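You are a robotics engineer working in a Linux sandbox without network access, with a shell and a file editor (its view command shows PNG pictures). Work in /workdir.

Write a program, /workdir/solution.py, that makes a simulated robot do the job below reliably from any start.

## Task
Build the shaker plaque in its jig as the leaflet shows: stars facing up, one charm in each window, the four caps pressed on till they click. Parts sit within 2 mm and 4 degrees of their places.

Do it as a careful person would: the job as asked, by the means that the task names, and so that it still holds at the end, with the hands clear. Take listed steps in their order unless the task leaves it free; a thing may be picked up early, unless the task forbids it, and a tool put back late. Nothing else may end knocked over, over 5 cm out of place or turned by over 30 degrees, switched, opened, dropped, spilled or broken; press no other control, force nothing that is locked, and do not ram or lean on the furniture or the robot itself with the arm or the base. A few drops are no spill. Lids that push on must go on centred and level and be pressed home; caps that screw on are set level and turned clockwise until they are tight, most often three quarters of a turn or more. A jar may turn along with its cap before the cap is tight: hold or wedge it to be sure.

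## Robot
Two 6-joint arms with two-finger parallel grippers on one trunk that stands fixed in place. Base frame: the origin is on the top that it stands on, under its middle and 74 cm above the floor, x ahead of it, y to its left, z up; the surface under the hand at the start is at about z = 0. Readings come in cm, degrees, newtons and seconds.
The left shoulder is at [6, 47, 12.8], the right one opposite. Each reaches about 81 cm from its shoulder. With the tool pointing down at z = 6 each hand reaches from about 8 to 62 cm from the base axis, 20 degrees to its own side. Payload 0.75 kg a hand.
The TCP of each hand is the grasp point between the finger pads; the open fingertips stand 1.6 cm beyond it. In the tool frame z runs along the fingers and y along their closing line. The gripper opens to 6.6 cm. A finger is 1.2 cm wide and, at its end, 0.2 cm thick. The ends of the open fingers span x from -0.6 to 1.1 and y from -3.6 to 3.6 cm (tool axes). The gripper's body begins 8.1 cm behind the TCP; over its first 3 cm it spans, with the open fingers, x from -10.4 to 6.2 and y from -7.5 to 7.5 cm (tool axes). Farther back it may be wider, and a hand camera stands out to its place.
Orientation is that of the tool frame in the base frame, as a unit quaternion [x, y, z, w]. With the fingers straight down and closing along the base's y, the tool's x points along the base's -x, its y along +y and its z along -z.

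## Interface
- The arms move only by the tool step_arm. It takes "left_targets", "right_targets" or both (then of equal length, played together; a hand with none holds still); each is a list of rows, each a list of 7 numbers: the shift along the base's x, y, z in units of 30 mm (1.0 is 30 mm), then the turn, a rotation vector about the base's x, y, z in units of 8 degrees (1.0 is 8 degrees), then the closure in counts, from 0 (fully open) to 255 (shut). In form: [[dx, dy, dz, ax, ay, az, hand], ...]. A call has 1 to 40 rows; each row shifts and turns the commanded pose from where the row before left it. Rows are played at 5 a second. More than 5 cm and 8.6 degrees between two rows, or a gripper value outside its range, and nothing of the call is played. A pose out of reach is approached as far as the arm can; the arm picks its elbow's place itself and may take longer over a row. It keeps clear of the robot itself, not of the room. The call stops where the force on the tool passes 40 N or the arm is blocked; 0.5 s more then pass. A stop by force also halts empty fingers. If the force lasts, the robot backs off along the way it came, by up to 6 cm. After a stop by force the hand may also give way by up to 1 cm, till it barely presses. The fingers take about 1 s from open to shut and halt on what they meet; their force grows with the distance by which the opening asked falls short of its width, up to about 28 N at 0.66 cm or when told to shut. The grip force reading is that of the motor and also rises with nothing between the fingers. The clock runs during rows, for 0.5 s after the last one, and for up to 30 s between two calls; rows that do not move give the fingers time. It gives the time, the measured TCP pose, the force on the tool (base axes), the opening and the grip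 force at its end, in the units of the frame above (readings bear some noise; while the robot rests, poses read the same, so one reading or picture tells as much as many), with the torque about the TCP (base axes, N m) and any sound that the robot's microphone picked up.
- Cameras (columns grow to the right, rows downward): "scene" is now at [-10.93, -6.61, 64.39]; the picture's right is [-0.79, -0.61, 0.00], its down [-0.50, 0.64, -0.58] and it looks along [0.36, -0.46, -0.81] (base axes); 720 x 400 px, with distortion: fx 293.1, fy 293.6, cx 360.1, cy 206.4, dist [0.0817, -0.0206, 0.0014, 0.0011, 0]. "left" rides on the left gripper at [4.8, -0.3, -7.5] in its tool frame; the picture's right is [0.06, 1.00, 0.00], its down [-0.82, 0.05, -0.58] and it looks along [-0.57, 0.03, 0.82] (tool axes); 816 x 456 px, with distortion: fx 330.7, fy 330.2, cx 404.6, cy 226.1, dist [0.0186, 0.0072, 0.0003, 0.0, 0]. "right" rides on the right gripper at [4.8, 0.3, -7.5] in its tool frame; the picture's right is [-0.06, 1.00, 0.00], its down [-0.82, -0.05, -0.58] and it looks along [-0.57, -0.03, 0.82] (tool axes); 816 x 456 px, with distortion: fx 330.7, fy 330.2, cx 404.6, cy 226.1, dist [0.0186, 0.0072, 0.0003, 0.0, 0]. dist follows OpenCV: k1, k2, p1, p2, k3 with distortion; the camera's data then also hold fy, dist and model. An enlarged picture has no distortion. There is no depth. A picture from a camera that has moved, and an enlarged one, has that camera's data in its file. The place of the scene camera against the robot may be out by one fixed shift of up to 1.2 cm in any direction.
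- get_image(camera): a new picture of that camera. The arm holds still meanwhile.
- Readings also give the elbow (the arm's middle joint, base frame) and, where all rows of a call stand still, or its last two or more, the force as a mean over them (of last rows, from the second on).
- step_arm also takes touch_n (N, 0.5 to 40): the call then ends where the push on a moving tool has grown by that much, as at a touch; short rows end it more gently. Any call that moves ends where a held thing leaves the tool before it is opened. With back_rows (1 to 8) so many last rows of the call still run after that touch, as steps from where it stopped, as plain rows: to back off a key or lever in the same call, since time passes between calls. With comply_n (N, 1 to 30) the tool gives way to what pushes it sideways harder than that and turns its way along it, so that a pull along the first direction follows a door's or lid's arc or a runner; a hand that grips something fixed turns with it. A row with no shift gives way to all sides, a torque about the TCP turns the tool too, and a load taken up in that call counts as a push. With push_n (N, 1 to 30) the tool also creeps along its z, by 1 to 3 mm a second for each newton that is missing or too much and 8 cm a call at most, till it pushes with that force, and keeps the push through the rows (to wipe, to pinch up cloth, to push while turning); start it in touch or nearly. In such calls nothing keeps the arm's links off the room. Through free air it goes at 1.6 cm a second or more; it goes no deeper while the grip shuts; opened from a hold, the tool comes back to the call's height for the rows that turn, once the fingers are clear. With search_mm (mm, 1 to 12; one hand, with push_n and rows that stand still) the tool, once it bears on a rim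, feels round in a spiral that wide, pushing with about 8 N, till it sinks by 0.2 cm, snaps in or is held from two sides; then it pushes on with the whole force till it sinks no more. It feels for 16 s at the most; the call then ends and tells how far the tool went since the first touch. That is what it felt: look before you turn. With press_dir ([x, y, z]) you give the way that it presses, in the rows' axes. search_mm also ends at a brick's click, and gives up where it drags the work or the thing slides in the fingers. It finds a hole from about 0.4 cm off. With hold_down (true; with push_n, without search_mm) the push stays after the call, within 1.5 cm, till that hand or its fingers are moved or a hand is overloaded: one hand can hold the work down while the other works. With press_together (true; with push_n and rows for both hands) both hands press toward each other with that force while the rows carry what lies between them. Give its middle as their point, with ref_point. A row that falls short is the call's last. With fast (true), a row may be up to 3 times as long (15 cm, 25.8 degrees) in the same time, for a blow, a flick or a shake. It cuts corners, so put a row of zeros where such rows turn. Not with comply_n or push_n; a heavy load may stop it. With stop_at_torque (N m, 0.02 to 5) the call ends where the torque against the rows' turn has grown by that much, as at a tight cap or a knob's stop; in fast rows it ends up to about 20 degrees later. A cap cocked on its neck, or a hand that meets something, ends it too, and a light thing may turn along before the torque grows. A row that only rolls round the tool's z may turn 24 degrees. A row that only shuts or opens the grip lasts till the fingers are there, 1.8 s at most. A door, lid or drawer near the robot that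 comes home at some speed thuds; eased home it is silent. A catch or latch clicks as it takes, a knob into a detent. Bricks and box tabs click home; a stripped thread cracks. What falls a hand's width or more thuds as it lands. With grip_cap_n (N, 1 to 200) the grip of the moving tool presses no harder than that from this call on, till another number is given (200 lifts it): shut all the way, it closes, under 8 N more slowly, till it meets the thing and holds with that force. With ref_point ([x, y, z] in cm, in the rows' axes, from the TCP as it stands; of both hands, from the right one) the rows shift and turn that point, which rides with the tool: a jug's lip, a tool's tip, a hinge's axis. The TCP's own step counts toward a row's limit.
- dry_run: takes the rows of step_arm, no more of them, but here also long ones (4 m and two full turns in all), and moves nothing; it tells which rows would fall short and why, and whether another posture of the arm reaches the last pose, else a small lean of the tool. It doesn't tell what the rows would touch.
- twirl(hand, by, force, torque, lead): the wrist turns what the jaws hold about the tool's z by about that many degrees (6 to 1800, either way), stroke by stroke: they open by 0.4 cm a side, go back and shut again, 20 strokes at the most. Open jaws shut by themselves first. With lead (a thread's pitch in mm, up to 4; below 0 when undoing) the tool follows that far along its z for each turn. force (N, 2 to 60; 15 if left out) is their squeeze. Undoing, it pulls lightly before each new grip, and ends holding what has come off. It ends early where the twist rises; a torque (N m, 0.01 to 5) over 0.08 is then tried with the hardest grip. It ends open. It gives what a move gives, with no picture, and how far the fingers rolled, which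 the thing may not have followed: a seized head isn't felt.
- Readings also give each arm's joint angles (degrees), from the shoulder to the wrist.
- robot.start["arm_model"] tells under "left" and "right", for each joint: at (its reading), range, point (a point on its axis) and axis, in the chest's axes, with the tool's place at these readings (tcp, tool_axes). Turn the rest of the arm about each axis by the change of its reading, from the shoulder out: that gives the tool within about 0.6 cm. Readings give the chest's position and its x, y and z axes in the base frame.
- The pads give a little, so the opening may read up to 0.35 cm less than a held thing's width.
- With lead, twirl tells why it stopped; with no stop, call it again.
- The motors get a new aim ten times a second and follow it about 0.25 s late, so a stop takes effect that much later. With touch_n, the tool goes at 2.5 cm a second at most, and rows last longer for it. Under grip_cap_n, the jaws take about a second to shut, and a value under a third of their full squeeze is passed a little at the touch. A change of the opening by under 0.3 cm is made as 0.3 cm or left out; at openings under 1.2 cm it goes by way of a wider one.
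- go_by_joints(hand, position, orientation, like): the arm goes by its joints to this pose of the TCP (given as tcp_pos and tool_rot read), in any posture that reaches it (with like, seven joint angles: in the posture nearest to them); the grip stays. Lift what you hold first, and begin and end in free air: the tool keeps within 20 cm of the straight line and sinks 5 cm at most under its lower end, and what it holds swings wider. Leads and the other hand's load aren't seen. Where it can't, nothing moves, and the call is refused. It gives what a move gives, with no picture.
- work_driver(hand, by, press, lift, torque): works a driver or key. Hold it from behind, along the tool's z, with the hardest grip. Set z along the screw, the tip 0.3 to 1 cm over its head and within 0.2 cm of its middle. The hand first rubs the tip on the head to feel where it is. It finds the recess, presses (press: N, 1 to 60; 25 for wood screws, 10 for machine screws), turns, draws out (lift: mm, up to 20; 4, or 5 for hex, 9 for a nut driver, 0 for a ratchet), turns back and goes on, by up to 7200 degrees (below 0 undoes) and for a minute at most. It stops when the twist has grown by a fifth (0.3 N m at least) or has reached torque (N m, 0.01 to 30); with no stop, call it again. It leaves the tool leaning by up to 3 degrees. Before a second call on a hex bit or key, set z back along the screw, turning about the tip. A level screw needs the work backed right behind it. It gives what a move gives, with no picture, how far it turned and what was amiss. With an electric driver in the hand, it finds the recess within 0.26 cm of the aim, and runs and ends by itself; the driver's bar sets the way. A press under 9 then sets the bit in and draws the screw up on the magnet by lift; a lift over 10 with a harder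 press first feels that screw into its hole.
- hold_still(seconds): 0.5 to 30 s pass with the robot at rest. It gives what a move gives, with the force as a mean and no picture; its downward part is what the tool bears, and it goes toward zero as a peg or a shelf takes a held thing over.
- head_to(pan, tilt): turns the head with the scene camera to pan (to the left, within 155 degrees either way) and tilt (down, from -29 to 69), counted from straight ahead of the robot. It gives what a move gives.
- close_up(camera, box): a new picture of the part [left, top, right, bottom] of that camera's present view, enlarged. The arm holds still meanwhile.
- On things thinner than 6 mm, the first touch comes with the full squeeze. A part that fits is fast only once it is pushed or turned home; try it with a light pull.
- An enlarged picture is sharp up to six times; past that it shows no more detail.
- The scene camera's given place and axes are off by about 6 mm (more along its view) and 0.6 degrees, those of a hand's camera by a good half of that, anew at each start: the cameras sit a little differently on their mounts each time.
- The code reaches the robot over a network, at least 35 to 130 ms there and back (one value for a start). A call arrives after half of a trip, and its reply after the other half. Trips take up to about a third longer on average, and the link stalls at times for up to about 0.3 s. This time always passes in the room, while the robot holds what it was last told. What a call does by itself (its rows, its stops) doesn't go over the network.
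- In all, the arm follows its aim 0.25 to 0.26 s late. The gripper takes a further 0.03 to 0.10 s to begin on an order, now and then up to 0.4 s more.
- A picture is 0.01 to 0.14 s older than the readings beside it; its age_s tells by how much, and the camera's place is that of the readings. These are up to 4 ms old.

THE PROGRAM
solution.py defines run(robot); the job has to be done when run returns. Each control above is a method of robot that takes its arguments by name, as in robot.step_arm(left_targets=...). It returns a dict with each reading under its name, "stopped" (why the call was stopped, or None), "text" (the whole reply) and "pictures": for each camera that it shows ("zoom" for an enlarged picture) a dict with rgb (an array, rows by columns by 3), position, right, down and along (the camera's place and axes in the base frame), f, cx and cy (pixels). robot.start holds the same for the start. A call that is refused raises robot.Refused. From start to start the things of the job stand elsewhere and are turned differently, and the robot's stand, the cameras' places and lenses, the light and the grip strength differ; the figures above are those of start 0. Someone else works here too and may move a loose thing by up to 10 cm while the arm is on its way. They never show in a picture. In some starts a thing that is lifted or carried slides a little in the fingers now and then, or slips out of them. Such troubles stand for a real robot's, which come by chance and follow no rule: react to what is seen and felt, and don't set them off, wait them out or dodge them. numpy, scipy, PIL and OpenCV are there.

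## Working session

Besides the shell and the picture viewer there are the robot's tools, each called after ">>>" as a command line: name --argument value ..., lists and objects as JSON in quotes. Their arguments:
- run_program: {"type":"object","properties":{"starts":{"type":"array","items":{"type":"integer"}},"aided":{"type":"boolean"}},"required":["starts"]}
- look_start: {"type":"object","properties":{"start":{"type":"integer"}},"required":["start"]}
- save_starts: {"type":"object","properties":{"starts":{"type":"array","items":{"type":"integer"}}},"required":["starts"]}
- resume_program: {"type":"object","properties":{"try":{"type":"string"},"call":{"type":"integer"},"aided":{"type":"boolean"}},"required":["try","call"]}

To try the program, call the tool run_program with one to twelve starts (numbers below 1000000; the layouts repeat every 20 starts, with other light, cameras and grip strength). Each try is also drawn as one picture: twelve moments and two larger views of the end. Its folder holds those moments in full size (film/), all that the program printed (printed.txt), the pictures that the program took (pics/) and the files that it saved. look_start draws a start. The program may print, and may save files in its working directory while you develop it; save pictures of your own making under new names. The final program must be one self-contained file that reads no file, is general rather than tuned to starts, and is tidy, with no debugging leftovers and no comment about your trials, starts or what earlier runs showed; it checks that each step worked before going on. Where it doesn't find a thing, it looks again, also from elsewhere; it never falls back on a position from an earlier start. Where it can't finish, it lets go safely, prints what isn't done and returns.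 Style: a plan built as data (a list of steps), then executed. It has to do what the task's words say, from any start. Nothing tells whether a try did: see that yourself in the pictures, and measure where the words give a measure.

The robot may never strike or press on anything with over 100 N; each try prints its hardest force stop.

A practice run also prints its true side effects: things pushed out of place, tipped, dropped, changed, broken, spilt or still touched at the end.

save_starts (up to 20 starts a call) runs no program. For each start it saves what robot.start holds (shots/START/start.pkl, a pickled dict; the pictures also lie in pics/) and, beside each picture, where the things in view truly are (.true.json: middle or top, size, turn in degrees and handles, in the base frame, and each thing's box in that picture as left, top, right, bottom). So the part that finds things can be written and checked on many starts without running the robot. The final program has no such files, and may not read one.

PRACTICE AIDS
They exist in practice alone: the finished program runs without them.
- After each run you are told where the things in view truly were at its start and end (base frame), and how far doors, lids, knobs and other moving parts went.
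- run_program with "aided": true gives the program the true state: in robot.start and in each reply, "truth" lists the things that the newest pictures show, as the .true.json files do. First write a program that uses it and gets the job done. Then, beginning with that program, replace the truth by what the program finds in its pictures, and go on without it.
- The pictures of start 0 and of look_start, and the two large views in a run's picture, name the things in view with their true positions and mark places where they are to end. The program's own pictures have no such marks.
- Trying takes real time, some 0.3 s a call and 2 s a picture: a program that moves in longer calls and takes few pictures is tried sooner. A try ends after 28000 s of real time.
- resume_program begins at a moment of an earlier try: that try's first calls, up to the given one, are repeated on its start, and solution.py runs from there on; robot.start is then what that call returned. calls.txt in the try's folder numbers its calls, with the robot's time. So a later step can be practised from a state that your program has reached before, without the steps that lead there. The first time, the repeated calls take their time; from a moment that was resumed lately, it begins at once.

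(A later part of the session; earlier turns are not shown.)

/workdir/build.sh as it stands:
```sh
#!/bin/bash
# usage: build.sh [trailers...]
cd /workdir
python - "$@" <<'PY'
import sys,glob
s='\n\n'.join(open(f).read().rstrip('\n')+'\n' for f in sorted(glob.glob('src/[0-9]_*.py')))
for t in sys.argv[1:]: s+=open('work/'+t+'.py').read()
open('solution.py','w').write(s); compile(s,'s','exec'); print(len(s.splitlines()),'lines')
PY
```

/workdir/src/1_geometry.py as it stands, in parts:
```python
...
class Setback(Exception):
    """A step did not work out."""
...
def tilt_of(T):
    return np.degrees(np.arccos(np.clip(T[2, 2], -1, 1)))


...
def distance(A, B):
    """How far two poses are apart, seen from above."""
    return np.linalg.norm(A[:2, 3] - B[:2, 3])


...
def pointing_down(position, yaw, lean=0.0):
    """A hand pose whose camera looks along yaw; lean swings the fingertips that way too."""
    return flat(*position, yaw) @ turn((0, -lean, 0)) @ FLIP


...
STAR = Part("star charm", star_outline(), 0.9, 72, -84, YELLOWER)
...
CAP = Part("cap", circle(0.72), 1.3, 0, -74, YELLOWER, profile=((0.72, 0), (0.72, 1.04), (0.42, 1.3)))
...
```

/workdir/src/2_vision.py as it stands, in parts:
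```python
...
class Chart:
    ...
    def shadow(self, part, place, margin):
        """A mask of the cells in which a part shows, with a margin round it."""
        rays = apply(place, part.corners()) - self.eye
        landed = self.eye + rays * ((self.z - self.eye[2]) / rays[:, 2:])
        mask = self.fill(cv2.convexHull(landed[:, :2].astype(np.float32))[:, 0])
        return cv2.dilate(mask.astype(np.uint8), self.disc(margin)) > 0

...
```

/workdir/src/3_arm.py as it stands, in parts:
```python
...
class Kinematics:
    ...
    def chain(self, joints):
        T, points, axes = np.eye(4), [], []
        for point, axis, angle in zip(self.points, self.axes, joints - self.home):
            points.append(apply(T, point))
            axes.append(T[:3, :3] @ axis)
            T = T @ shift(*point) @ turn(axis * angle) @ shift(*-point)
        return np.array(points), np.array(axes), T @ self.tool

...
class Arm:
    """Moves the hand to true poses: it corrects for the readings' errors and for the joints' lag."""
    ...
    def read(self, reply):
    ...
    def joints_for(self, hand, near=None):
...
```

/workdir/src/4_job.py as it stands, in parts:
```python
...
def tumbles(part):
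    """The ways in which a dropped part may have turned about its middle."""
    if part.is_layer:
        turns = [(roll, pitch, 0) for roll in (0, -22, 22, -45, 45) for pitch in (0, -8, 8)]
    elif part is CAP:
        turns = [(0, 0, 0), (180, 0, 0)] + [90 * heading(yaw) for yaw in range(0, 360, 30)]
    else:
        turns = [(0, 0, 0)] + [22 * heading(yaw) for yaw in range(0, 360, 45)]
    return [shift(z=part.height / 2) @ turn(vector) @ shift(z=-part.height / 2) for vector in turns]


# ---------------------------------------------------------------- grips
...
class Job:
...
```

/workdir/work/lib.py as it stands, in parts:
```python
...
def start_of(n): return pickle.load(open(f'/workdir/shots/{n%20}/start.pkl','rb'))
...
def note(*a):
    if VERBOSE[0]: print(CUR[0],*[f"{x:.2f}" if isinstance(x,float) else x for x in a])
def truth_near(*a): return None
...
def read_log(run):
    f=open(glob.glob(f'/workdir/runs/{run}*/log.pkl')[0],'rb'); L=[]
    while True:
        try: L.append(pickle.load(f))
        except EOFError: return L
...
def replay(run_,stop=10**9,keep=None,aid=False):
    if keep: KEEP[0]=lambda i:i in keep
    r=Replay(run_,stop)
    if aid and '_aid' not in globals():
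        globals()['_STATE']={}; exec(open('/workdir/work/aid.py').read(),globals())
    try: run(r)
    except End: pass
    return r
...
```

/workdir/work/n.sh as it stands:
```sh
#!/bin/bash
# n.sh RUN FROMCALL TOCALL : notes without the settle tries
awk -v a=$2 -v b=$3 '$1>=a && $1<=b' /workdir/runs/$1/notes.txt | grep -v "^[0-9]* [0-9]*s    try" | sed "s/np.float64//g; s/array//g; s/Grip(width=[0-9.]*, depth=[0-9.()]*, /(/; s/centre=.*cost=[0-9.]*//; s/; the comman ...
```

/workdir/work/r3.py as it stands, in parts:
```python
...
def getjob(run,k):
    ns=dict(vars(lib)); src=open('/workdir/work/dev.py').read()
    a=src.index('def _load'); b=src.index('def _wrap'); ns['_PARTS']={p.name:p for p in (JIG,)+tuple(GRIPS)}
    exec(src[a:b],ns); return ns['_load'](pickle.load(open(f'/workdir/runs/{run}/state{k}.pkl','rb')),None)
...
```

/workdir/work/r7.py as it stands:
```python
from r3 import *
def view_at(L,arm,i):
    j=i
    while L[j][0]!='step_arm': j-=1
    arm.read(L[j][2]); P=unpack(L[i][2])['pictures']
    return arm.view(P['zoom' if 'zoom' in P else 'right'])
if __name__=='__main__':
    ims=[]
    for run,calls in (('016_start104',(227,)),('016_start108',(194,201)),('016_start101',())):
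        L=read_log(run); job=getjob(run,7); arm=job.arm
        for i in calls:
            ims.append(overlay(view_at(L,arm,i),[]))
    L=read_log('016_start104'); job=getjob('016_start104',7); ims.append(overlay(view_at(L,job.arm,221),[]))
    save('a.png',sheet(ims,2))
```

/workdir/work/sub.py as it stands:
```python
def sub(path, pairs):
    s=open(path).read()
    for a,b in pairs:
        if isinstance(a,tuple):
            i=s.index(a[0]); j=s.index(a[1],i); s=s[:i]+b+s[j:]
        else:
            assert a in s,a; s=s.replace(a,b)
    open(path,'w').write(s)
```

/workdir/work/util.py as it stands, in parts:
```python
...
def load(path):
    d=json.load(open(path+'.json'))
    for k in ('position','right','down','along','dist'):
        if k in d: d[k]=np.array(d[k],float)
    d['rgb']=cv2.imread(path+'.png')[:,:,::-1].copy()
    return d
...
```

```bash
        arm.sink_to(hand[2, 3] - 0.15)
        arm.sink(PUSH[0])
        arm.drag(flat(*target[:2, 3], 0, turning) @ shift(*-apply(place, (0, 0, charm.height / 2))[:2]))
        arm.sink(-1)
        self.leads[charm][0] = target
        arm.rise(self.plaque.top + 3)
        arm.set_opening(FULL_OPENING)

    def cap_post(self, index):
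        """Puts a cap on a post and presses it home."""
        seat = self.plaque.back @ shift(*POSTS[index], self.plaque.top)

        def is_on_post(place):
            return distance(place, seat) < 0.5 and place[2, 3] < POST_TOP - 0.2 and tilt_of(place) < 15

        sighting = self.find(CAP)
        if not is_on_post(sighting.place):
            self.pick(CAP, self.stand_up(sighting))
            self.fit_cap(index)
            sighting = self.look_again(CAP)
            if not is_on_post(sighting.place):
                raise Setback("the cap did not stay on the post")
        self.press_home(flat(*sighting.place[:2, 3], seat[2, 3], 0))
        self.plaque.caps.append(self.leads[CAP].pop(0))
        self.clicks_before = self.arm.clicks

    def stand_up(self, sighting):
        """Stands a toppled cap on its open end."""
        for _ in range(5):
            if not is_toppled(sighting.place):
                return sighting
            self.pick(CAP, sighting)
            self.set_down()
            sighting = self.find(CAP)
        raise Setback("the cap does not stand up")

    def fit_cap(self, index):
        arm, load, plaque = self.arm, self.load, self.plaque
        for _ in range(3):
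            tip = self.carry(plaque.back @ shift(*POSTS[index], POST_TOP), 3.2, arm.yaw_at(arm.goal))
            views = self.look_past_load(apply(tip, raised(circle(0.8), -0.3)))
            entry = aligned(CAP, plaque.post_tip(index, views), tip)
            self.line_up(entry, 0.4, 0.035)
            short = self.lower(entry[2, 3] - 0.35)
            note("entered", short, gap(arm.hand @ load.held, entry), arm.force, truth_near(entry))
            if short < 0.2 and self.in_hand() < 0.15:
                break
            arm.sink(-1.2)
        else:
            raise Setback("the cap did not go over the post")
        self.clicks_before = arm.clicks
        arm.press((5, 10))
        self.release(entry @ shift(z=plaque.top + 0.15 - POST_TOP), 1.2, TRAVEL_HEIGHT)

    def press_home(self, place):
        """Presses a cap with the shut fingers until it clicks."""
        arm = self.arm
        if arm.clicks == self.clicks_before:
            top = pointing_down(apply(place, (0, 0, CAP.height + 0.2)), arm.yaw_at(arm.goal))
            arm.travel(shift(z=1.5) @ top, TRAVEL_HEIGHT)
            arm.set_opening(0, 6)
            arm.settle(arm.over(top, 0.4), 0.12)
            arm.sink(0.45)
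            arm.press((8, 14, 19, 23, 27, 31, 35))
            arm.rise(TRAVEL_HEIGHT)
            arm.set_opening(FULL_OPENING)
        note("cap", arm.clicks - self.clicks_before, truth_near(place))
        if arm.clicks == self.clicks_before:
            raise Setback("the cap did not click")

    # -- running the plan

    def attempt(self, step, arguments):
        """Carries out a step, starting it anew after a setback. Returns whether it is done."""
        for _ in range(ATTEMPTS):
            try:
                step(self, *arguments)
                return True
            except (Setback, self.robot.Refused) as trouble:
                print(f"Setback: {trouble}")
                note("SETBACK", trouble)
            for _ in range(3):
                try:
                    self.recover()
                    break
                except (Setback, self.robot.Refused) as trouble:
                    print(f"Setback while letting go: {trouble}")
                    note("SETBACK in recover", trouble)
        return False


PUSH = [0.2]
PLAN = [
    ("clear the view", Job.clear_view),
    ("survey the table", Job.survey),
    ("calibrate the arm", Job.calibrate),
    ("lay the starry board", Job.lay, BOARD),
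    ("lay the spacer frame", Job.lay, SPACER),
    *[(f"put in the {charm.name}", Job.put_in, charm) for charm in CHARMS],
    ("lay the clear pane", Job.lay, PANE),
    ("lay the front frame", Job.lay, FRONT),
    *[(f"press on cap {index + 1}", Job.cap_post, index) for index in range(len(POSTS))],
]


def run(robot):
    job = Job(robot)
    for index, (_, step, *arguments) in enumerate(PLAN):
        if not job.attempt(step, arguments):
            print("Not done: " + "; ".join(name for name, *_ in PLAN[index:]) + ".")
            break
    else:
        print("The plaque is built.")
    job.attempt(Job.park, ())
E
python - <<'E'
import sys; sys.path.insert(0,'/workdir/work')
from sub import sub
sub('/workdir/src/2_vision.py',[('''np.arange(-20, 6.0) for y in np.arange(-16, 6.0)])
        return shift(*spots[self.chart.values(self.free, spots).argmax()])''','''np.arange(-20, 3.0) for y in np.arange(-13, 6.0)])
        return spots[self.chart.values(self.free, spots).argmax()]''')])
sub('/workdir/src/1_geometry.py',[('''            return np.vstack([turned_edges(self.profile, (0, 0), eye, 0.04, self.change), shoulder[facing]])
''','''            bore = chain_edges(raised(circle(POST_RADIUS), 0), 0.04, ANY)
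            return np.vstack([turned_edges(self.profile, (0, 0), eye, 0.04, self.change), shoulder[facing]]
                             + [bore] * (eye[2] < -0.4 * np.linalg.norm(eye[:2])))
'''),
])
E
python -c "
import re
print([l for l in open('/workdir/src/1_geometry.py') if 'symmetry' in l])"; ./build.sh dev
```

```text
['    symmetry: float             # the least turn that leaves it looking the same; 0 if round\n']
1776 lines
```

```bash
cd /workdir; python - <<'E'
import sys; sys.path.insert(0,'/workdir/work')
from sub import sub
sub('/workdir/src/4_job.py',[
('''        if part is CAP:
            for other, places in ((CAP, self.plaque.caps), (STAR, self.leads[STAR])):
                for place in places:
                    mask |= chart.shadow(other, place, 0.3)
        return mask
''','''        if part is CAP:
            for place in self.plaque.caps:
                mask |= chart.shadow(CAP, place, 0.3)
            for place in [] if self.plaque.layers else self.leads[STAR]:
                mask |= chart.shadow(STAR, place, 0.3)
        return mask
'''),
])
E
cat > work/inject.py <<'E'

# drops the load on purpose, to practise the recoveries
_INJ = {"left": None, "seen": {}}
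_CFG = eval(open("/workdir/work/inject.txt").read())
_m = re.search(r"start(\d+)", _os.getcwd())
_START = int(_m.group(1)) if _m else -1
note("cwd", _os.getcwd(), _START)
_RNG = np.random.default_rng(_START + 1 + _CFG.get("seed", 0))
_play0, _pick0 = Arm.play, Job.pick
def _pick(self, part, sighting):
    key = (part.name, len(self.plaque.caps))
    n = _INJ["seen"][key] = _INJ["seen"].get(key, 0) + 1
    _INJ["job"], _INJ["left"] = self, None
    kind = "layer" if part.is_layer else "cap" if part is CAP else "charm"
    if _START >= _CFG["from"] or _START < 0:
        if n <= _CFG[kind][0]: _INJ["left"] = int(_RNG.integers(*_CFG[kind][1:]))
    return _pick0(self, part, sighting)
def _play(self, aims, closures=None):
    job = _INJ.get("job")
    if job and job.load and _INJ["left"] is not None:
        if _INJ["left"] < len(aims):
            k = max(_INJ["left"], 1); _INJ["left"] = None
            c = 255 * max(1 - (self.opening + 0.55) / 6.6, 0)
            a = list(aims[:k + 2]); a += [a[-1]] * (k + 4 - len(a))
            _play0(self, a, [self.closure] * k + [c] * (len(a) - k))
            _play0(self, [self.aim] * 4, [255] * 4)
            note("INJECTED", job.load.part.name, (self.hand @ job.load.held)[:3, 3], self.opening)
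            raise Setback("injected slip")
        _INJ["left"] -= len(aims)
    return _play0(self, aims, closures)
Arm.play, Job.pick = _play, _pick
_measure0 = Job.measure
def _measure(self, part, guess):
    s = _measure0(self, part, guess)
    word = {"starry board": "starry", "spacer frame": "spacer", "clear pane": "pane", "teal front frame": "teal", "cap": "press cap"}.get(part.name, part.name)
    if s is None or tilt_of(s.place) > 2 or distance(s.place, guess) > 1: note("   truth", truth_near(s.place if s else guess, word))
    return s
Job.measure = _measure
E
echo '{"from":1000,"layer":(1,12,90),"charm":(1,15,85),"cap":(1,20,110)}' > work/inject.txt; ./build.sh dev inject; cd work; cat > rp.py <<'E'
from lib import *
replay(sys.argv[1],int(sys.argv[2]))
E
python rp.py 016_start104 170 | grep -v "   try" | sed 's/  */ /g' | cut -c1-140 | tail -42
```

```text
1815 lines
49 entered -0.18 [-0.07 -0.05 -0.53 -0.89 0.7 0.31] [-0.6 -1.2 0.3]
52 in hand starry board [0.88] [-0.01 0. -0.01 0.11 -0.03 -0.07] 4.89
52 down [0.11 0.15 0.59 0.26 0.09 0.3 ] [0.7 0.5 0.1]
57 measure starry board 0.86 [0.85] 2 [ 28.83 -22.91 2.05] 90.22 0.13
57 laid [ 0.1 0.1 0.03 -0.11 0.01 0.17]
57 tint -0.14800191
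61 posts [0.99 0.89] [-0.03 -0.01 0.03 0.08 -0.02 0.06 -0.04 0.02 0.22]
62 grip -0.00 0.00 4.80 cost 45.00 clash 0
64 measure spacer frame 0.31 [0.96] 2 [ 21.8 -43.46 1.32] 90.05 0.14
64 laid [ -6.96 -20.54 -1.02 0.02 0.08 -0.22]
65 grip 0.05 0.00 4.80 cost 44.95 clash 0
73 at grip [-0.04 0.04 0. 0.27 -0.12 -0.08]
74 shut 4.67 32.80 [-0.14 0.03 -0.06 0.16 0.23 -0.08]
80 in hand spacer frame [0.97] [ 0.03 0.01 0. 0.15 -0.16 -0.02] 4.67
85 in hand spacer frame [0.97] [ 0. -0. -0.01 -0.01 -0.02 0. ] 4.67
86 entered 0.05 [-0.1 -0.07 -0.31 -0.05 0.51 -0.08] [-0.3 -0.9 0.5]
90 in hand spacer frame [0.93] [ 0. 0. 0. 0. -0.07 -0. ] 4.67
90 down [ 0.1 0.09 0.23 0.05 0.08 -0.11] [ 0.3 -0.6 2.8]
95 measure spacer frame 0.16 [0.95] 2 [ 28.83 -22.87 2.29] -89.89 0.08
95 laid [ 0.07 0.06 -0.04 0.02 0.08 -0.17]
95 tint 0.0072762966
96 grip 56.00 0.00 2.25 cost 7.32 clash 0
99 measure star charm 0.94 [0.99] 2 [ 19.87 -19.11 0.08] 56.84 0.07
100 grip 56.84 0.00 2.25 cost 6.71 clash 0
103 measure star charm 0.93 [0.97] 2 [ 19.87 -19.09 0.05] 56.72 0.10
109 at grip [-0.1 -0.2 -0.08 -0.29 0.14 0.14]
110 shut 2.19 32.50 [-0.09 -0.21 -0.15 -0.19 0.46 0.14]
115 in hand star charm [0.97] [-0.03 0.06 -0.05 0.06 -0.14 -0.38] 2.19
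117 seated [0.93] [-0.05 0.07 -0.04 0.01 0.05 -0.19]
124 in hand star charm [0.95] [ 0.01 0.01 -0.01 -0.02 -0.14 -0.19] 2.19
126 at window [-0.01 -0.02 0.47 0.03 0.02 -0.39] [-1.1 -0.6 1.6]
131 measure star charm 0.90 [0.97] 2 [ 28.79 -19.11 2.36] 54.29 0.07
131 seated [0.97] [ 0.12 -0. -0.03 0. -0.02 -0.24]
131 placed [ 0.04 -0.06 0.06 0.04 0.09 0.26] None
132 grip 60.00 0.00 2.08 cost 3.48 clash 0
135 measure heart charm 0.95 [0.97] 2 [30.72 -9.06 0.04] -119.82 0.05
136 grip 60.18 0.00 2.08 cost 3.27 clash 0
139 measure heart charm 0.94 [0.96] 2 [30.74 -9.05 0.04] -119.83 0.04
145 at grip [ 0. 0.01 0.09 0.22 0.38 -0.09]
146 shut 3.70 0.10 [ 0. 0.01 0.06 0.22 0.38 -0.09]
Setback: the fingers did not take hold of the heart charm
146 SETBACK the fingers did not take hold of the heart charmTraceback (most recent call last):
  File "/workdir/work/rp.py", line 2, in <module>
    replay(sys.argv[1],int(sys.argv[2]))
    ~~~~~~^^^^^^^^^^^^^^^^^^^^^^^^^^^^^^
  File "/workdir/work/lib.py", line 64, in replay
    try: run(r)
         ~~~^^^
  File "sol", line 1703, in run
  File "sol", line 1678, in attempt
  File "sol", line 1508, in recover
  File "sol", line 833, in rise
  File "sol", line 829, in move
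  File "sol", line 776, in play
  File "sol", line 700, in read
KeyError: 'right_tool_rot'
```

>>> run_program --starts '[111,1006,1003,1014]' --aided true

```text
start 111: the program ran to its end; ended at 822 s after 449 calls; force stops 0; side effects: none; picture: runs/017_start111/film.png
truly, at the start (base frame, cm): starry backing board middle [38.7, -23.6, 1.6], turned -98.0 degrees; thick spacer frame middle [20.9, -43.7, 1.9], turned -90.0 degrees; clear pane middle [29.5, -43.3, 1.6], turned -85.0 degrees; teal front frame middle [39.6, -44.6, 1.6], turned -89.0 degrees; yellow star charm middle [28.6, 1.2, 0.5], turned 176.0 degrees; red heart charm middle [18.2, -5.7, 0.5], turned -74.0 degrees; pink disc charm middle [7.3, -31.4, 0.5], turned 94.0 degrees; brass press cap middle [45.3, -21.9, 0.7], turned -153.0 degrees; brass press cap middle [14.1, -4.4, 0.7], turned -72.0 degrees; brass press cap middle [43.5, -9.3, 0.7], turned 120.0 degrees; brass press cap middle [20.1, -16.8, 0.7], turned -57.0 degrees; keeper bar middle [38.9, 49.8, 0.5], turned -90.0 degrees; plaque back middle [27.9, -23.2, 2.8], turned -90.0 degrees; orange dotty washi roll middle [29.9, 44.3, 0.8], turned 127.0 degrees; teal dotty washi roll middle [29.9, 52.3, 0.8], turned -122.0 degrees; washi stand leaflet middle [58.3, 29.8, 13.3], turned -90.0 degrees
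truly, at the end (base frame, cm): starry backing board middle [27.9, -23.2, 2.2], turned -90.0 degrees; thick spacer frame middle [27.8, -23.2, 2.8], turned -90.0 degrees; clear pane middle [29.5, -43.3, 1.6], turned -85.0 degrees; teal front frame middle [39.6, -44.6, 1.6], turned -89.0 degrees; yellow star charm middle [27.8, -19.3, 2.8], turned -162.0 degrees; red heart charm middle [27.8, -23.2, 2.8], turned -90.0 degrees; pink disc charm middle [7.3, -31.4, 0.5], turned 94.0 degrees; brass press cap middle [45.3, -21.9, 0.7], turned -153.0 degrees; brass press cap middle [14.1, -4.4, 0.7], turned -72.0 degrees; brass press cap middle [43.5, -9.3, 0.7], turned 120.0 degrees; brass press cap middle [20.1, -16.8, 0.7], turned -57.0 degrees; keeper bar middle [38.9, 49.8, 0.5], turned -90.0 degrees; orange dotty washi roll middle [29.9, 44.3, 0.8], turned 127.0 degrees; teal dotty washi roll middle [29.9, 52.3, 0.8], turned -122.0 degrees; washi stand leaflet middle [58.3, 29.8, 13.3], turned -90.0 degrees; green dotty washi roll middle [21.9, 44.3, 0.8], turned -159.0 degrees
Setback: the disc charm is nowhere to be seen within reach
Setback: the disc charm is nowhere to be seen within reach
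Setback: the disc charm is nowhere to be seen within reach
Setback: the disc charm is nowhere to be seen within reach
Setback: the disc charm is nowhere to be seen within reach
Setback: the disc charm is nowhere to be seen within reach
Not done: put in the disc charm; lay the clear pane; lay the front frame; press on cap 1; press on cap 2; press on cap 3; press on cap 4.

start 1006: the program ran to its end; ended at 36 s after 25 calls; force stops 0; side effects: none; picture: runs/017_start1006/film.png
truly, at the start (base frame, cm): starry backing board middle [38.0, -24.0, 1.6], turned -92.0 degrees; thick spacer frame middle [20.9, -43.7, 1.9], turned -90.0 degrees; clear pane middle [29.9, -44.0, 1.6], turned -86.0 degrees; teal front frame middle [39.4, -43.6, 1.6], turned -96.0 degrees; yellow star charm middle [30.7, -6.2, 0.5], turned 8.0 degrees; red heart charm middle [9.8, -5.6, 0.5], turned -93.0 degrees; pink disc charm middle [6.9, -19.9, 0.5], turned -177.0 degrees; brass press cap middle [36.9, -11.7, 0.7], turned 146.0 degrees; brass press cap middle [24.2, -2.4, 0.7], turned 5.0 degrees; brass press cap middle [16.1, 10.5, 0.7], turned -34.0 degrees; brass press cap middle [15.3, -23.8, 0.7], turned -18.0 degrees; yellow dotty washi roll middle [29.9, 7.3, 0.8], turned 164.0 degrees; red dotty washi roll middle [21.9, 7.3, 0.8], turned 90.0 degrees; thumb nut middle [38.9, 10.8, 0.7], turned 90.0 degrees; blue dotty washi roll middle [29.9, 15.3, 0.8], turned -85.0 degrees; pink dotty washi roll middle [21.9, 15.3, 0.8], turned -11.0 degrees
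truly, at the end (base frame, cm): starry backing board middle [38.0, -24.0, 1.6], turned -92.0 degrees; thick spacer frame middle [20.9, -43.7, 1.9], turned -90.0 degrees; clear pane middle [29.9, -44.0, 1.6], turned -86.0 degrees; teal front frame middle [39.4, -43.6, 1.6], turned -96.0 degrees; yellow star charm middle [30.7, -6.2, 0.5], turned 8.0 degrees; red heart charm middle [9.8, -5.6, 0.5], turned -93.0 degrees; pink disc charm middle [6.9, -19.9, 0.5], turned -177.0 degrees; brass press cap middle [36.9, -11.7, 0.7], turned 146.0 degrees; brass press cap middle [24.2, -2.4, 0.7], turned 5.0 degrees; brass press cap middle [16.1, 10.5, 0.7], turned -34.0 degrees; brass press cap middle [15.3, -23.8, 0.7], turned -18.0 degrees; thumb nut middle [38.9, 10.8, 0.7], turned 90.0 degrees; wooden spindle middle [39.9, 20.8, 3.7], turned 90.0 degrees; yellow dotty washi roll middle [29.9, 7.3, 0.8], turned 164.0 degrees; blue dotty washi roll middle [29.9, 15.3, 0.8], turned -85.0 degrees; red dotty washi roll middle [21.9, 7.3, 0.8], turned 90.0 degrees
Setback: the arm stopped: stopped in row 21 (left hand): the arm was blocked; the commanded pose is now the measured one
Setback: the arm cannot reach that far
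Setback: the arm cannot reach that far
Setback: the arm cannot reach that far
Setback: the arm cannot reach that far
Setback: the arm cannot reach that far
Not done: clear the view; survey the table; calibrate the arm; lay the starry board; lay the spacer frame; put in the star charm; put in the heart charm; put in the disc charm; lay the clear pane; lay the front frame; press on cap 1; press on cap 2; press on cap 3; press on cap 4.

start 1003: the program ran to its end; ended at 1000 s after 575 calls; force stops 0; side effects: none; picture: runs/017_start1003/film.png
truly, at the start (base frame, cm): starry backing board middle [38.5, -23.7, 1.6], turned -90.0 degrees; thick spacer frame middle [20.9, -43.7, 1.9], turned -90.0 degrees; clear pane middle [29.9, -43.5, 1.6], turned -91.0 degrees; teal front frame middle [38.1, -43.8, 1.6], turned -92.0 degrees; yellow star charm middle [29.6, 1.3, 0.5], turned 115.0 degrees; red heart charm middle [24.1, 1.8, 0.5], turned -116.0 degrees; pink disc charm middle [12.3, -20.9, 0.5], turned -107.0 degrees; brass press cap middle [19.3, -31.2, 0.7], turned -27.0 degrees; brass press cap middle [29.0, -7.9, 0.7], turned -161.0 degrees; brass press cap middle [34.2, -8.4, 0.7], turned 138.0 degrees; brass press cap middle [20.4, -20.0, 0.7], turned 81.0 degrees; yellow dotty washi roll middle [29.9, 7.3, 0.8], turned 164.0 degrees; red dotty washi roll middle [21.9, 7.3, 0.8], turned 90.0 degrees; thumb nut middle [38.9, 10.8, 0.7], turned 90.0 degrees; blue dotty washi roll middle [29.9, 15.3, 0.8], turned -85.0 degrees; pink dotty washi roll middle [21.9, 15.3, 0.8], turned -11.0 degrees
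truly, at the end (base frame, cm): starry backing board middle [28.0, -23.2, 2.2], turned -90.0 degrees; thick spacer frame middle [28.0, -23.2, 2.8], turned -90.0 degrees; clear pane middle [29.9, -43.5, 1.6], turned -91.0 degrees; teal front frame middle [38.1, -43.8, 1.6], turned -92.0 degrees; yellow star charm middle [28.0, -19.2, 2.8], turned 126.0 degrees; red heart charm middle [27.3, -23.4, 3.5], turned -174.0 degrees; pink disc charm middle [12.3, -20.9, 0.5], turned -107.0 degrees; brass press cap middle [19.3, -31.2, 0.7], turned -27.0 degrees; brass press cap middle [29.0, -7.9, 0.7], turned -161.0 degrees; brass press cap middle [34.2, -8.4, 0.7], turned 138.0 degrees; brass press cap middle [20.4, -20.0, 0.7], turned 81.0 degrees; orange dotty washi roll middle [29.9, 44.3, 0.8], turned 127.0 degrees; green dotty washi roll middle [21.9, 44.3, 0.8], turned -159.0 degrees; teal dotty washi roll middle [29.9, 52.3, 0.8], turned -122.0 degrees; iron stand base middle [28.9, 29.8, 5.1], turned -90.0 degrees; keeper bar middle [38.9, 49.8, 0.5], turned -90.0 degrees
Setback: injected slip
Setback: injected slip
Setback: injected slip
Setback: the heart charm is nowhere to be seen within reach
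Setback: the heart charm is nowhere to be seen within reach
Setback: the heart charm is nowhere to be seen within reach
Setback: the heart charm is nowhere to be seen within reach
Setback: the heart charm is nowhere to be seen within reach
Not done: put in the heart charm; put in the disc charm; lay the clear pane; lay the front frame; press on cap 1; press on cap 2; press on cap 3; press on cap 4.

start 1014: the program crashed; ended at 883 s after 561 calls; force stops 0; side effects: none; picture: runs/017_start1014/film.png
truly, at the start (base frame, cm): starry backing board middle [38.9, -23.2, 1.6], turned -90.0 degrees; thick spacer frame middle [20.9, -43.7, 1.9], turned -90.0 degrees; clear pane middle [30.3, -44.0, 1.6], turned -95.0 degrees; teal front frame middle [38.9, -43.7, 1.6], turned -90.0 degrees; yellow star charm middle [33.9, -10.3, 0.5], turned 132.0 degrees; red heart charm middle [23.8, -4.7, 0.5], turned -108.0 degrees; pink disc charm middle [19.6, -16.8, 0.5], turned -37.0 degrees; brass press cap middle [10.5, -27.0, 0.7], turned 127.0 degrees; brass press cap middle [12.3, 0.5, 0.7], turned -33.0 degrees; brass press cap middle [3.9, -12.3, 0.7], turned -140.0 degrees; brass press cap middle [11.2, -22.0, 0.7], turned -40.0 degrees; keeper bar middle [38.9, 49.8, 0.5], turned -90.0 degrees; washi stand leaflet middle [58.3, 29.8, 13.3], turned -90.0 degrees; iron stand base middle [28.9, 29.8, 5.1], turned -90.0 degrees; wooden spindle middle [39.9, 20.8, 3.7], turned 90.0 degrees; plaque back middle [27.9, -23.2, 2.8], turned -90.0 degrees
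truly, at the end (base frame, cm): starry backing board middle [28.0, -23.1, 2.2], turned -90.0 degrees; thick spacer frame middle [28.0, -23.3, 2.8], turned -90.0 degrees; clear pane middle [27.9, -23.3, 3.5], turned -90.0 degrees; teal front frame middle [27.9, -23.2, 3.8], turned -90.0 degrees; yellow star charm middle [27.8, -19.2, 2.8], turned 119.0 degrees; red heart charm middle [28.0, -23.2, 2.8], turned -89.0 degrees; pink disc charm middle [27.9, -27.2, 2.8], turned -44.0 degrees; brass press cap middle [10.5, -27.0, 0.7], turned 127.0 degrees; brass press cap middle [12.3, 0.5, 0.7], turned -33.0 degrees; brass press cap middle [3.9, -12.3, 0.7], turned -140.0 degrees; brass press cap middle [11.2, -22.0, 0.7], turned -40.0 degrees; plaque back middle [27.9, -23.2, 2.8], turned -90.0 degrees; keeper bar middle [38.9, 49.8, 0.5], turned -90.0 degrees; orange dotty washi roll middle [29.9, 44.3, 0.8], turned 127.0 degrees; teal dotty washi roll middle [29.9, 52.3, 0.8], turned -122.0 degrees; green dotty washi roll middle [21.9, 44.3, 0.8], turned -159.0 degrees
Setback: injected slip
Setback: the fingers did not take hold of the starry board
Setback: the fingers did not take hold of the starry board
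Setback: injected slip
Setback: injected slip
The star charm lies in its window, but off the middle.
Setback: injected slip
Setback: injected slip
Setback: injected slip
Setback: injected slip
Traceback (most recent call last):
  File "solution.py", line 1775, in run
    _run(_Spy(robot))
    ~~~~^^^^^^^^^^^^^
  File "solution.py", line 1702, in run
    if not job.attempt(step, arguments):
           ~~~~~~~~~~~^^^^^^^^^^^^^^^^^
  File "solution.py", line 1670, in attempt
    step(self, *arguments)
    ~~~~^^^^^^^^^^^^^^^^^^
  File "solution.py", line 1768, in wrapped
    return step(job, *a)
  File "solution.py", line 1609, in cap_post
    sighting = self.find(CAP)
  File "solution.py", line 1305, in find
    sighting = self.go_and_measure(part, guess)
  File "solution.py", line 1300, in go_and_measure
    return self.measure(part, guess)
           ~~~~~~~~~~~~^^^^^^^^^^^^^
  File "solution.py", line 1811, in _measure
    s = _measure0(self, part, guess)
  File "solution.py", line 1258, in measure
    fits = by_edges([seen, guess], (0.3, 0.3, 0.165, 0.3, 0.3, 4))
  File "solution.py", line 1251, in by_edges
    fits = [fit_pose(views[-1:], part.edges, T, spread, (0.5, 0.3, 0.15, 0.08, 0.04)) for T in starts]
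            ~~~~~~~~^^^^^^^^^^^^^^^^^^^^^^^^^^^^^^^^^^^^^^^^^^^^^^^^^^^^^^^^^^^^^^^^^
  File "solution.py", line 455, in fit_pose
    fits = [fit_edges(views, [shape], lambda v: [guess @ twist(v)], spread, reaches, start) for start in starts]
            ~~~~~~~~~^^^^^^^^^^^^^^^^^^^^^^^^^^^^^^^^^^^^^^^^^^^^^^^^^^^^^^^^^^^^^^^^^^^^^^
  File "solution.py", line 422, in fit_edges
    matches = [match_edges(view, body, shape, T, reach)
               ~~~~~~~~~~~^^^^^^^^^^^^^^^^^^^^^^^^^^^^^
  File "solution.py", line 394, in match_edges
    edges = edges_of(apply(inverse(T), view.eye))
  File "solution.py", line 201, in edges
    + [bore] * (eye[2] < -0.4 * np.linalg.norm(eye[:2])))
      ~~~~~~~^~~~~~~~~~~~~~~~~~~~~~~~~~~~~~~~~~~~~~~~~~~
TypeError: can't multiply sequence by non-int of type 'numpy.bool'
```

```bash
cd /workdir; sed -i 's/+ \[bore\] \* (eye\[2\] < -0.4 \* np.linalg.norm(eye\[:2\])))/+ ([bore] if eye[2] < -0.4 * np.linalg.norm(eye[:2]) else []))/' src/1_geometry.py; head -12 runs/017_start1006/notes.txt | cut -c1-260; cd work; cat > r13.py <<'E'
from r7 import *
import glob,os
L=read_log('017_start1006')
for k in (0,1,5):
    r=L[k][2]; print(k,L[k][0],[r.get(s) for s in ('left_tcp_pos','left_tool_rot','left_joint angles','left_ft_force','right_tcp_pos')],len(L[k][1].get('left_targets',[])))
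print(np.array(L[1][1]['left_targets']).round(2)[[0,1,2,5,10,15,18,19,20,21,22,-3]])
for n in range(20):
    s=start_of(n); print(n,s['left_tcp_pos'],s['left_joint angles'],s['right_tcp_pos'])
for d in sorted(glob.glob('/workdir/runs/01[5-7]*')):
    s=pickle.load(open(d+'/log.pkl','rb'))[2]; print(d[-8:],s['left_tcp_pos'],s['left_joint angles'],s['right_tcp_pos'])
E
python r13.py
```

```text
0 0s cwd /workdir/runs/017_start1006 1006
0 0s ===== 0 clear_view t 0
1 5s STOPPED stopped in row 21 (left hand): the arm was blocked; the commanded pose is now the measured one
1 5s SETBACK the arm stopped: stopped in row 21 (left hand): the arm was blocked; the commanded pose is now the measured one
4 9s ===== 0 clear_view t 9.40
5 10s TEXT time_s: 10.3
left_tcp_pos: [39.86, 9.07, 26.34]
left_tool_rot: [-0.002, 1.0, -0.011, 0.01]
left_ft_force: [1.2, -0.8, 0.5]
left_wrist_torque: [-0.04, -0.03, -0.02]
left_gripper_width: 6.59
left_grasp_
0 start [[28.83, -0.82, 21.57], [0.002, 1.0, 0.008, -0.004], [64.5, 50.6, 0.0, 10.8, 0.0, 119.5, 64.3], [0.2, 0.0, -0.6], [34.91, -48.6, 30.77]] 0
1 step_arm [[39.87, 9.07, 26.32], [-0.002, 1.0, -0.011, 0.01], [48.2, 49.8, 0.0, 1.7, 0.0, 126.8, 48.4], [0.4, -1.3, 0.5], [34.89, -48.61, 30.78]] 21
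5 step_arm [[39.86, 9.07, 26.34], [-0.002, 1.0, -0.011, 0.01], [48.2, 49.8, 0.0, 1.6, 0.0, 126.8, 48.4], [1.2, -0.8, 0.5], [34.9, -48.61, 30.78]] 21Traceback (most recent call last):
  File "/workdir/work/r13.py", line 6, in <module>
    print(np.array(L[1][1]['left_targets']).round(2)[[0,1,2,5,10,15,18,19,20,21,22,-3]])
          ~~~~~~~~~~~~~~~~~~~~~~~~~~~~~~~~~~~~~~~~~~^^^^^^^^^^^^^^^^^^^^^^^^^^^^^^^^^^^
IndexError: index 21 is out of bounds for axis 0 with size 21
```

View /workdir/runs/017_start1006/film/01_3s.png

```text
The path /workdir/runs/017_start1006/film/01_3s.png does not exist. Please provide a valid path.
```

```bash
cd /workdir/work; sed -i 's/\[\[0,1,2,5,10,15,18,19,20,21,22,-3\]\]/[::4]/' r13.py; python r13.py | tail -n +4; python - <<'E'
from r7 import *
L=read_log('017_start1006'); m=L[0][2]['arm_model']['left']; print(m['at'],m['range'],m['tcp'])
E
```

```text
[[ 0.    0.15  0.01 -0.   -0.    0.    0.  ]
 [ 0.03  0.9   0.08 -0.01 -0.01  0.    0.  ]
 [ 0.03  0.9   0.08 -0.   -0.01  0.    0.  ]
 [ 0.03  0.9   0.08  0.   -0.01  0.    0.  ]
 [ 0.03  0.71  0.07  0.   -0.01  0.    0.  ]
 [ 0.    0.    0.    0.    0.    0.    0.  ]]
0 [39.55, 46.98, 20.34] [0.2, -3.8, 0.0, 99.2, -0.1, 85.4, -0.2] [28.31, -42.11, 30.57]
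1 [39.52, 47.07, 20.32] [-0.1, -3.8, 0.0, 99.2, 0.0, 85.4, -0.2] [25.4, -33.26, 34.17]
2 [28.83, -0.24, 21.71] [64.2, 43.5, 0.0, 24.6, 0.1, 112.9, 63.8] [29.35, -43.32, 24.37]
3 [39.59, 46.97, 23.99] [0.1, -3.9, 0.0, 92.4, -0.2, 92.4, -0.2] [37.18, -39.61, 24.55]
4 [28.84, -0.6, 21.64] [64.4, 47.0, 0.0, 18.0, 0.0, 116.1, 64.1] [33.0, -46.85, 32.71]
5 [39.59, 47.04, 24.71] [-0.1, -3.8, 0.0, 90.9, 0.0, 93.8, -0.2] [36.34, -44.86, 25.27]
6 [39.5, 46.99, 20.28] [0.1, -3.8, 0.0, 99.3, -0.1, 85.4, 0.1] [27.87, -40.92, 32.79]
7 [39.58, 47.01, 24.18] [0.1, -3.9, 0.0, 91.9, -0.1, 92.8, 0.0] [34.26, -35.94, 24.7]
8 [39.68, 46.99, 27.07] [0.1, -3.4, 0.0, 85.8, -0.2, 98.2, -0.1] [34.97, -43.23, 27.55]
9 [39.56, 46.96, 20.33] [0.2, -3.8, 0.0, 99.2, -0.2, 85.4, 0.1] [25.39, -33.29, 34.92]
10 [39.63, 46.98, 28.73] [0.1, -2.7, 0.0, 81.9, -0.1, 101.8, 0.1] [26.82, -39.43, 29.29]
11 [39.51, 46.98, 20.3] [0.2, -3.8, 0.0, 99.3, -0.2, 85.4, 0.2] [34.85, -48.56, 34.02]
12 [39.64, 46.96, 27.51] [0.1, -3.2, 0.0, 84.8, -0.1, 99.3, 0.1] [36.13, -43.44, 28.09]
13 [39.55, 47.12, 20.38] [-0.1, -3.8, 0.0, 99.2, -0.1, 85.4, -0.2] [30.78, -41.02, 31.14]
14 [39.52, 46.95, 20.34] [0.1, -3.8, 0.0, 99.2, -0.1, 85.4, 0.1] [31.11, -48.03, 30.38]
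15 [39.6, 47.08, 26.28] [0.0, -3.6, 0.0, 87.6, -0.2, 96.8, -0.1] [29.8, -34.96, 26.96]
16 [39.68, 46.96, 28.58] [0.1, -2.8, 0.0, 82.3, -0.1, 101.4, 0.1] [29.17, -36.04, 29.04]
17 [39.65, 46.94, 25.34] [0.2, -3.7, 0.0, 89.6, -0.1, 95.0, 0.1] [34.12, -45.66, 25.92]
18 [39.62, 46.95, 27.07] [0.2, -3.3, 0.0, 85.8, -0.1, 98.4, 0.1] [37.15, -45.14, 27.65]
19 [39.57, 46.96, 20.37] [0.2, -3.8, 0.0, 99.1, -0.1, 85.4, 0.2] [27.41, -31.67, 34.82]
start101 [39.65, 47.05, 25.84] [-0.1, -3.6, 0.0, 88.5, 0.0, 96.0, -0.2] [31.68, -36.19, 26.37]
start102 [39.62, 47.06, 24.2] [-0.1, -3.9, 0.0, 91.9, -0.1, 92.7, -0.2] [32.07, -39.05, 24.7]
start117 [39.68, 46.94, 28.35] [0.2, -2.9, 0.0, 82.8, -0.1, 100.9, 0.1] [33.66, -34.61, 28.97]
start101 [39.65, 47.05, 25.84] [-0.1, -3.6, 0.0, 88.5, 0.0, 96.0, -0.2] [31.68, -36.19, 26.37]
start104 [39.59, 47.05, 24.13] [-0.1, -3.9, 0.0, 92.1, 0.1, 92.7, -0.2] [36.37, -40.77, 24.71]
start106 [39.53, 46.97, 20.3] [0.1, -3.8, 0.0, 99.3, -0.1, 85.4, 0.1] [37.06, -44.72, 30.27]
start108 [28.86, -0.44, 21.7] [64.3, 45.0, 0.0, 21.8, 0.0, 114.2, 64.0] [32.52, -39.17, 25.86]
start111 [39.61, 46.99, 27.13] [0.2, -3.3, 0.0, 85.6, -0.2, 98.7, 0.1] [30.72, -32.96, 27.69]
start117 [39.68, 46.94, 28.35] [0.2, -2.9, 0.0, 82.8, -0.1, 100.9, 0.1] [33.66, -34.61, 28.97]
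tart1003 [28.83, -0.73, 21.65] [64.4, 48.9, 0.0, 14.1, 0.0, 118.0, 64.1] [31.29, -44.08, 32.87]
tart1006 [28.83, -0.82, 21.57] [64.5, 50.6, 0.0, 10.8, 0.0, 119.5, 64.3] [34.91, -48.6, 30.77]
tart1014 [39.51, 46.98, 20.33] [0.1, -3.8, 0.0, 99.2, -0.1, 85.4, 0.1] [26.47, -40.25, 30.73]
start111 [39.61, 46.99, 27.13] [0.2, -3.3, 0.0, 85.6, -0.2, 98.7, 0.1] [30.72, -32.96, 27.69]
[64.47, 50.64, 0.0, 10.84, 0.03, 119.49, 64.25] [[-175.0, 175.0], [-104.0, 70.0], [0.0, 0.0], [2.0, 178.0], [-175.0, 175.0], [-105.0, 126.0], [-175.0, 175.0]] [28.83, -0.82, 8.78]
```

```bash
cd /workdir; grep -n "===== 7" runs/017_start111/notes.txt | head -2; work/n.sh 017_start111 160 185 200 | awk '!/dry/ || n++<6'; grep -c dry runs/017_start111/notes.txt
```

```text
102:157 246s ===== 7 put_in disc charm t 246.40
128:207 342s ===== 7 put_in disc charm t 342.30
160 251s truth (([ 7.3, -31.4, 0.5]), {'tilt': 0})
162 253s spot disc charm [(0.44, [20.4, 11.5], 0)]
169 259s spot disc charm [(0.86, [6.2, -32.1], 0), (0.42, [20.2, 12.5], 0), (0.28, [19.4, 13.9], 0), (0.21, [22.6, 15.1], 0)]
170 259s grip 90.00 0.00 2.30 cost 0.96 clash 0
172 265s truth (([ 7.3, -31.4, 0.5]), {'tilt': 0})
174 269s spot disc charm [(0.39, [21.9, 13.1], 0)]
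175 269s grip 75.00 20.00 2.30 cost 80.22 clash 0
178 276s measure disc charm 0.35 [0.27] 6 [21.12 12.63 0.3 ] 2.55 24.07
178 276s truth (([ 7.3, -31.4, 0.5]), {'tilt': 0})
180 282s spot disc charm [(0.06, [27.1, -25.1], 0)]
182 286s spot disc charm [(0.03, [27.6, -22.5], 0)]
184 290s spot disc charm [(0.49, [20.0, 12.0], 0)]
185 290s grip 75.00 20.00 2.30 cost 81.66 clash 0
0
```

```bash
cd /workdir/work; cat > r14.py <<'E'
from r7 import *
job=getjob('017_start111',7); arm=job.arm
for r in (12,15,19,23):
  for z in (0.5,6.5,8,16):
    print(r,z,[(lean,arm.kinematics.chain(arm.joints_for(pointing_down((6,-47+r,z),90,lean)))[0][2][1].round(1), arm.joints_for(pointing_down((6,-47+r,z),90,lean))[[1,2,4]].round()) for lean in (0,-10,-20,-30)].__repr__().replace('np.float64','').replace('array',''))
E
python r14.py; cd ..; work/n.sh 017_start111 157 160
```

```text
12 0.5 [(0, (-55.5), ([-27., 160.,  49.])), (-10, (-50.5), ([-18., 154.,  55.])), (-20, (-45.6), ([ -8., 148.,  61.])), (-30, (-40.9), ([  0., 142.,  68.]))]
12 6.5 [(0, (-60.5), ([-37., 152.,  67.])), (-10, (-55.7), ([-28., 147.,  72.])), (-20, (-50.9), ([-18., 142.,  77.])), (-30, (-46.2), ([-10., 138.,  83.]))]
12 8 [(0, (-61.2), ([-39., 149.,  70.])), (-10, (-56.6), ([-29., 145.,  75.])), (-20, (-51.9), ([-20., 140.,  81.])), (-30, (-47.2), ([-12., 136.,  86.]))]
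12 16 [(0, (-62.9), ([-43., 135.,  88.])), (-10, (-59.0), ([-34., 132.,  93.])), (-20, (-55.0), ([-26., 129.,  98.])), (-30, (-51.1), ([-19., 126., 104.]))]
15 0.5 [(0, (-51.8), ([-20., 154.,  46.])), (-10, (-47.3), ([-12., 148.,  54.])), (-20, (-42.8), ([ -3., 142.,  62.])), (-30, (-38.6), ([  5., 136.,  70.]))]
15 6.5 [(0, (-56.8), ([-30., 147.,  63.])), (-10, (-52.3), ([-21., 142.,  70.])), (-20, (-47.7), ([-13., 137.,  76.])), (-30, (-43.3), ([ -4., 132.,  83.]))]
15 8 [(0, (-57.6), ([-32., 145.,  67.])), (-10, (-53.1), ([-23., 140.,  73.])), (-20, (-48.7), ([-14., 135.,  80.])), (-30, (-44.3), ([ -6., 130.,  86.]))]
15 16 [(0, (-59.8), ([-36., 132.,  85.])), (-10, (-55.9), ([-28., 128.,  91.])), (-20, (-51.9), ([-20., 124.,  97.])), (-30, (-48.0), ([-13., 121., 103.]))]
19 0.5 [(0, (-47.4), ([-12., 147.,  45.])), (-10, (-43.5), ([ -5., 141.,  55.])), (-20, (-39.5), ([  3., 134.,  64.])), (-30, (-35.7), ([ 11., 128.,  73.]))]
19 6.5 [(0, (-52.2), ([-21., 141.,  61.])), (-10, (-48.0), ([-13., 135.,  69.])), (-20, (-43.8), ([ -5., 129.,  77.])), (-30, (-39.8), ([  2., 124.,  85.]))]
19 8 [(0, (-53.1), ([-23., 139.,  64.])), (-10, (-48.9), ([-15., 133.,  72.])), (-20, (-44.7), ([ -7., 128.,  80.])), (-30, (-40.7), ([  1., 122.,  88.]))]
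19 16 [(0, (-55.7), ([-28., 127.,  82.])), (-10, (-51.7), ([-20., 122.,  89.])), (-20, (-47.8), ([-13., 117.,  96.])), (-30, (-44.0), ([ -6., 113., 103.]))]
23 0.5 [(0, (-43.6), ([ -5., 140.,  46.])), (-10, (-40.0), ([  2., 132.,  56.])), (-20, (-36.5), ([  9., 125.,  66.])), (-30, (-33.0), ([ 16., 119.,  76.]))]
23 6.5 [(0, (-48.0), ([-13., 134.,  60.])), (-10, (-44.1), ([ -6., 127.,  69.])), (-20, (-40.2), ([  2., 121.,  78.])), (-30, (-36.5), ([  9., 115.,  87.]))]
23 8 [(0, (-48.8), ([-15., 132.,  63.])), (-10, (-44.9), ([ -7., 126.,  72.])), (-20, (-41.0), ([  0., 119.,  81.])), (-30, (-37.2), ([  7., 114.,  90.]))]
23 16 [(0, (-51.5), ([-20., 121.,  80.])), (-10, (-47.6), ([-12., 115.,  88.])), (-20, (-43.8), ([ -5., 109.,  97.])), (-30, (-40.2), ([  2., 105., 104.]))]
157 246s measure heart charm 0.85 [0.95] 2 [ 26.35 -24.47 2.28] -90.11 0.06
157 246s seated [0.98] [-0.08 -0.08 -0.05 -0. -0.1 0.01]
157 246s placed [-0.04 -0.05 0.03 0.1 0.13 -0.07] (([ 27.8, -23.2, 2.8]), {'tilt': 0})
157 246s ===== 7 put_in disc charm t 246.40
158 246s grip 90.00 0.00 2.30 cost 0.96 clash 0
160 251s truth (([ 7.3, -31.4, 0.5]), {'tilt': 0})
```

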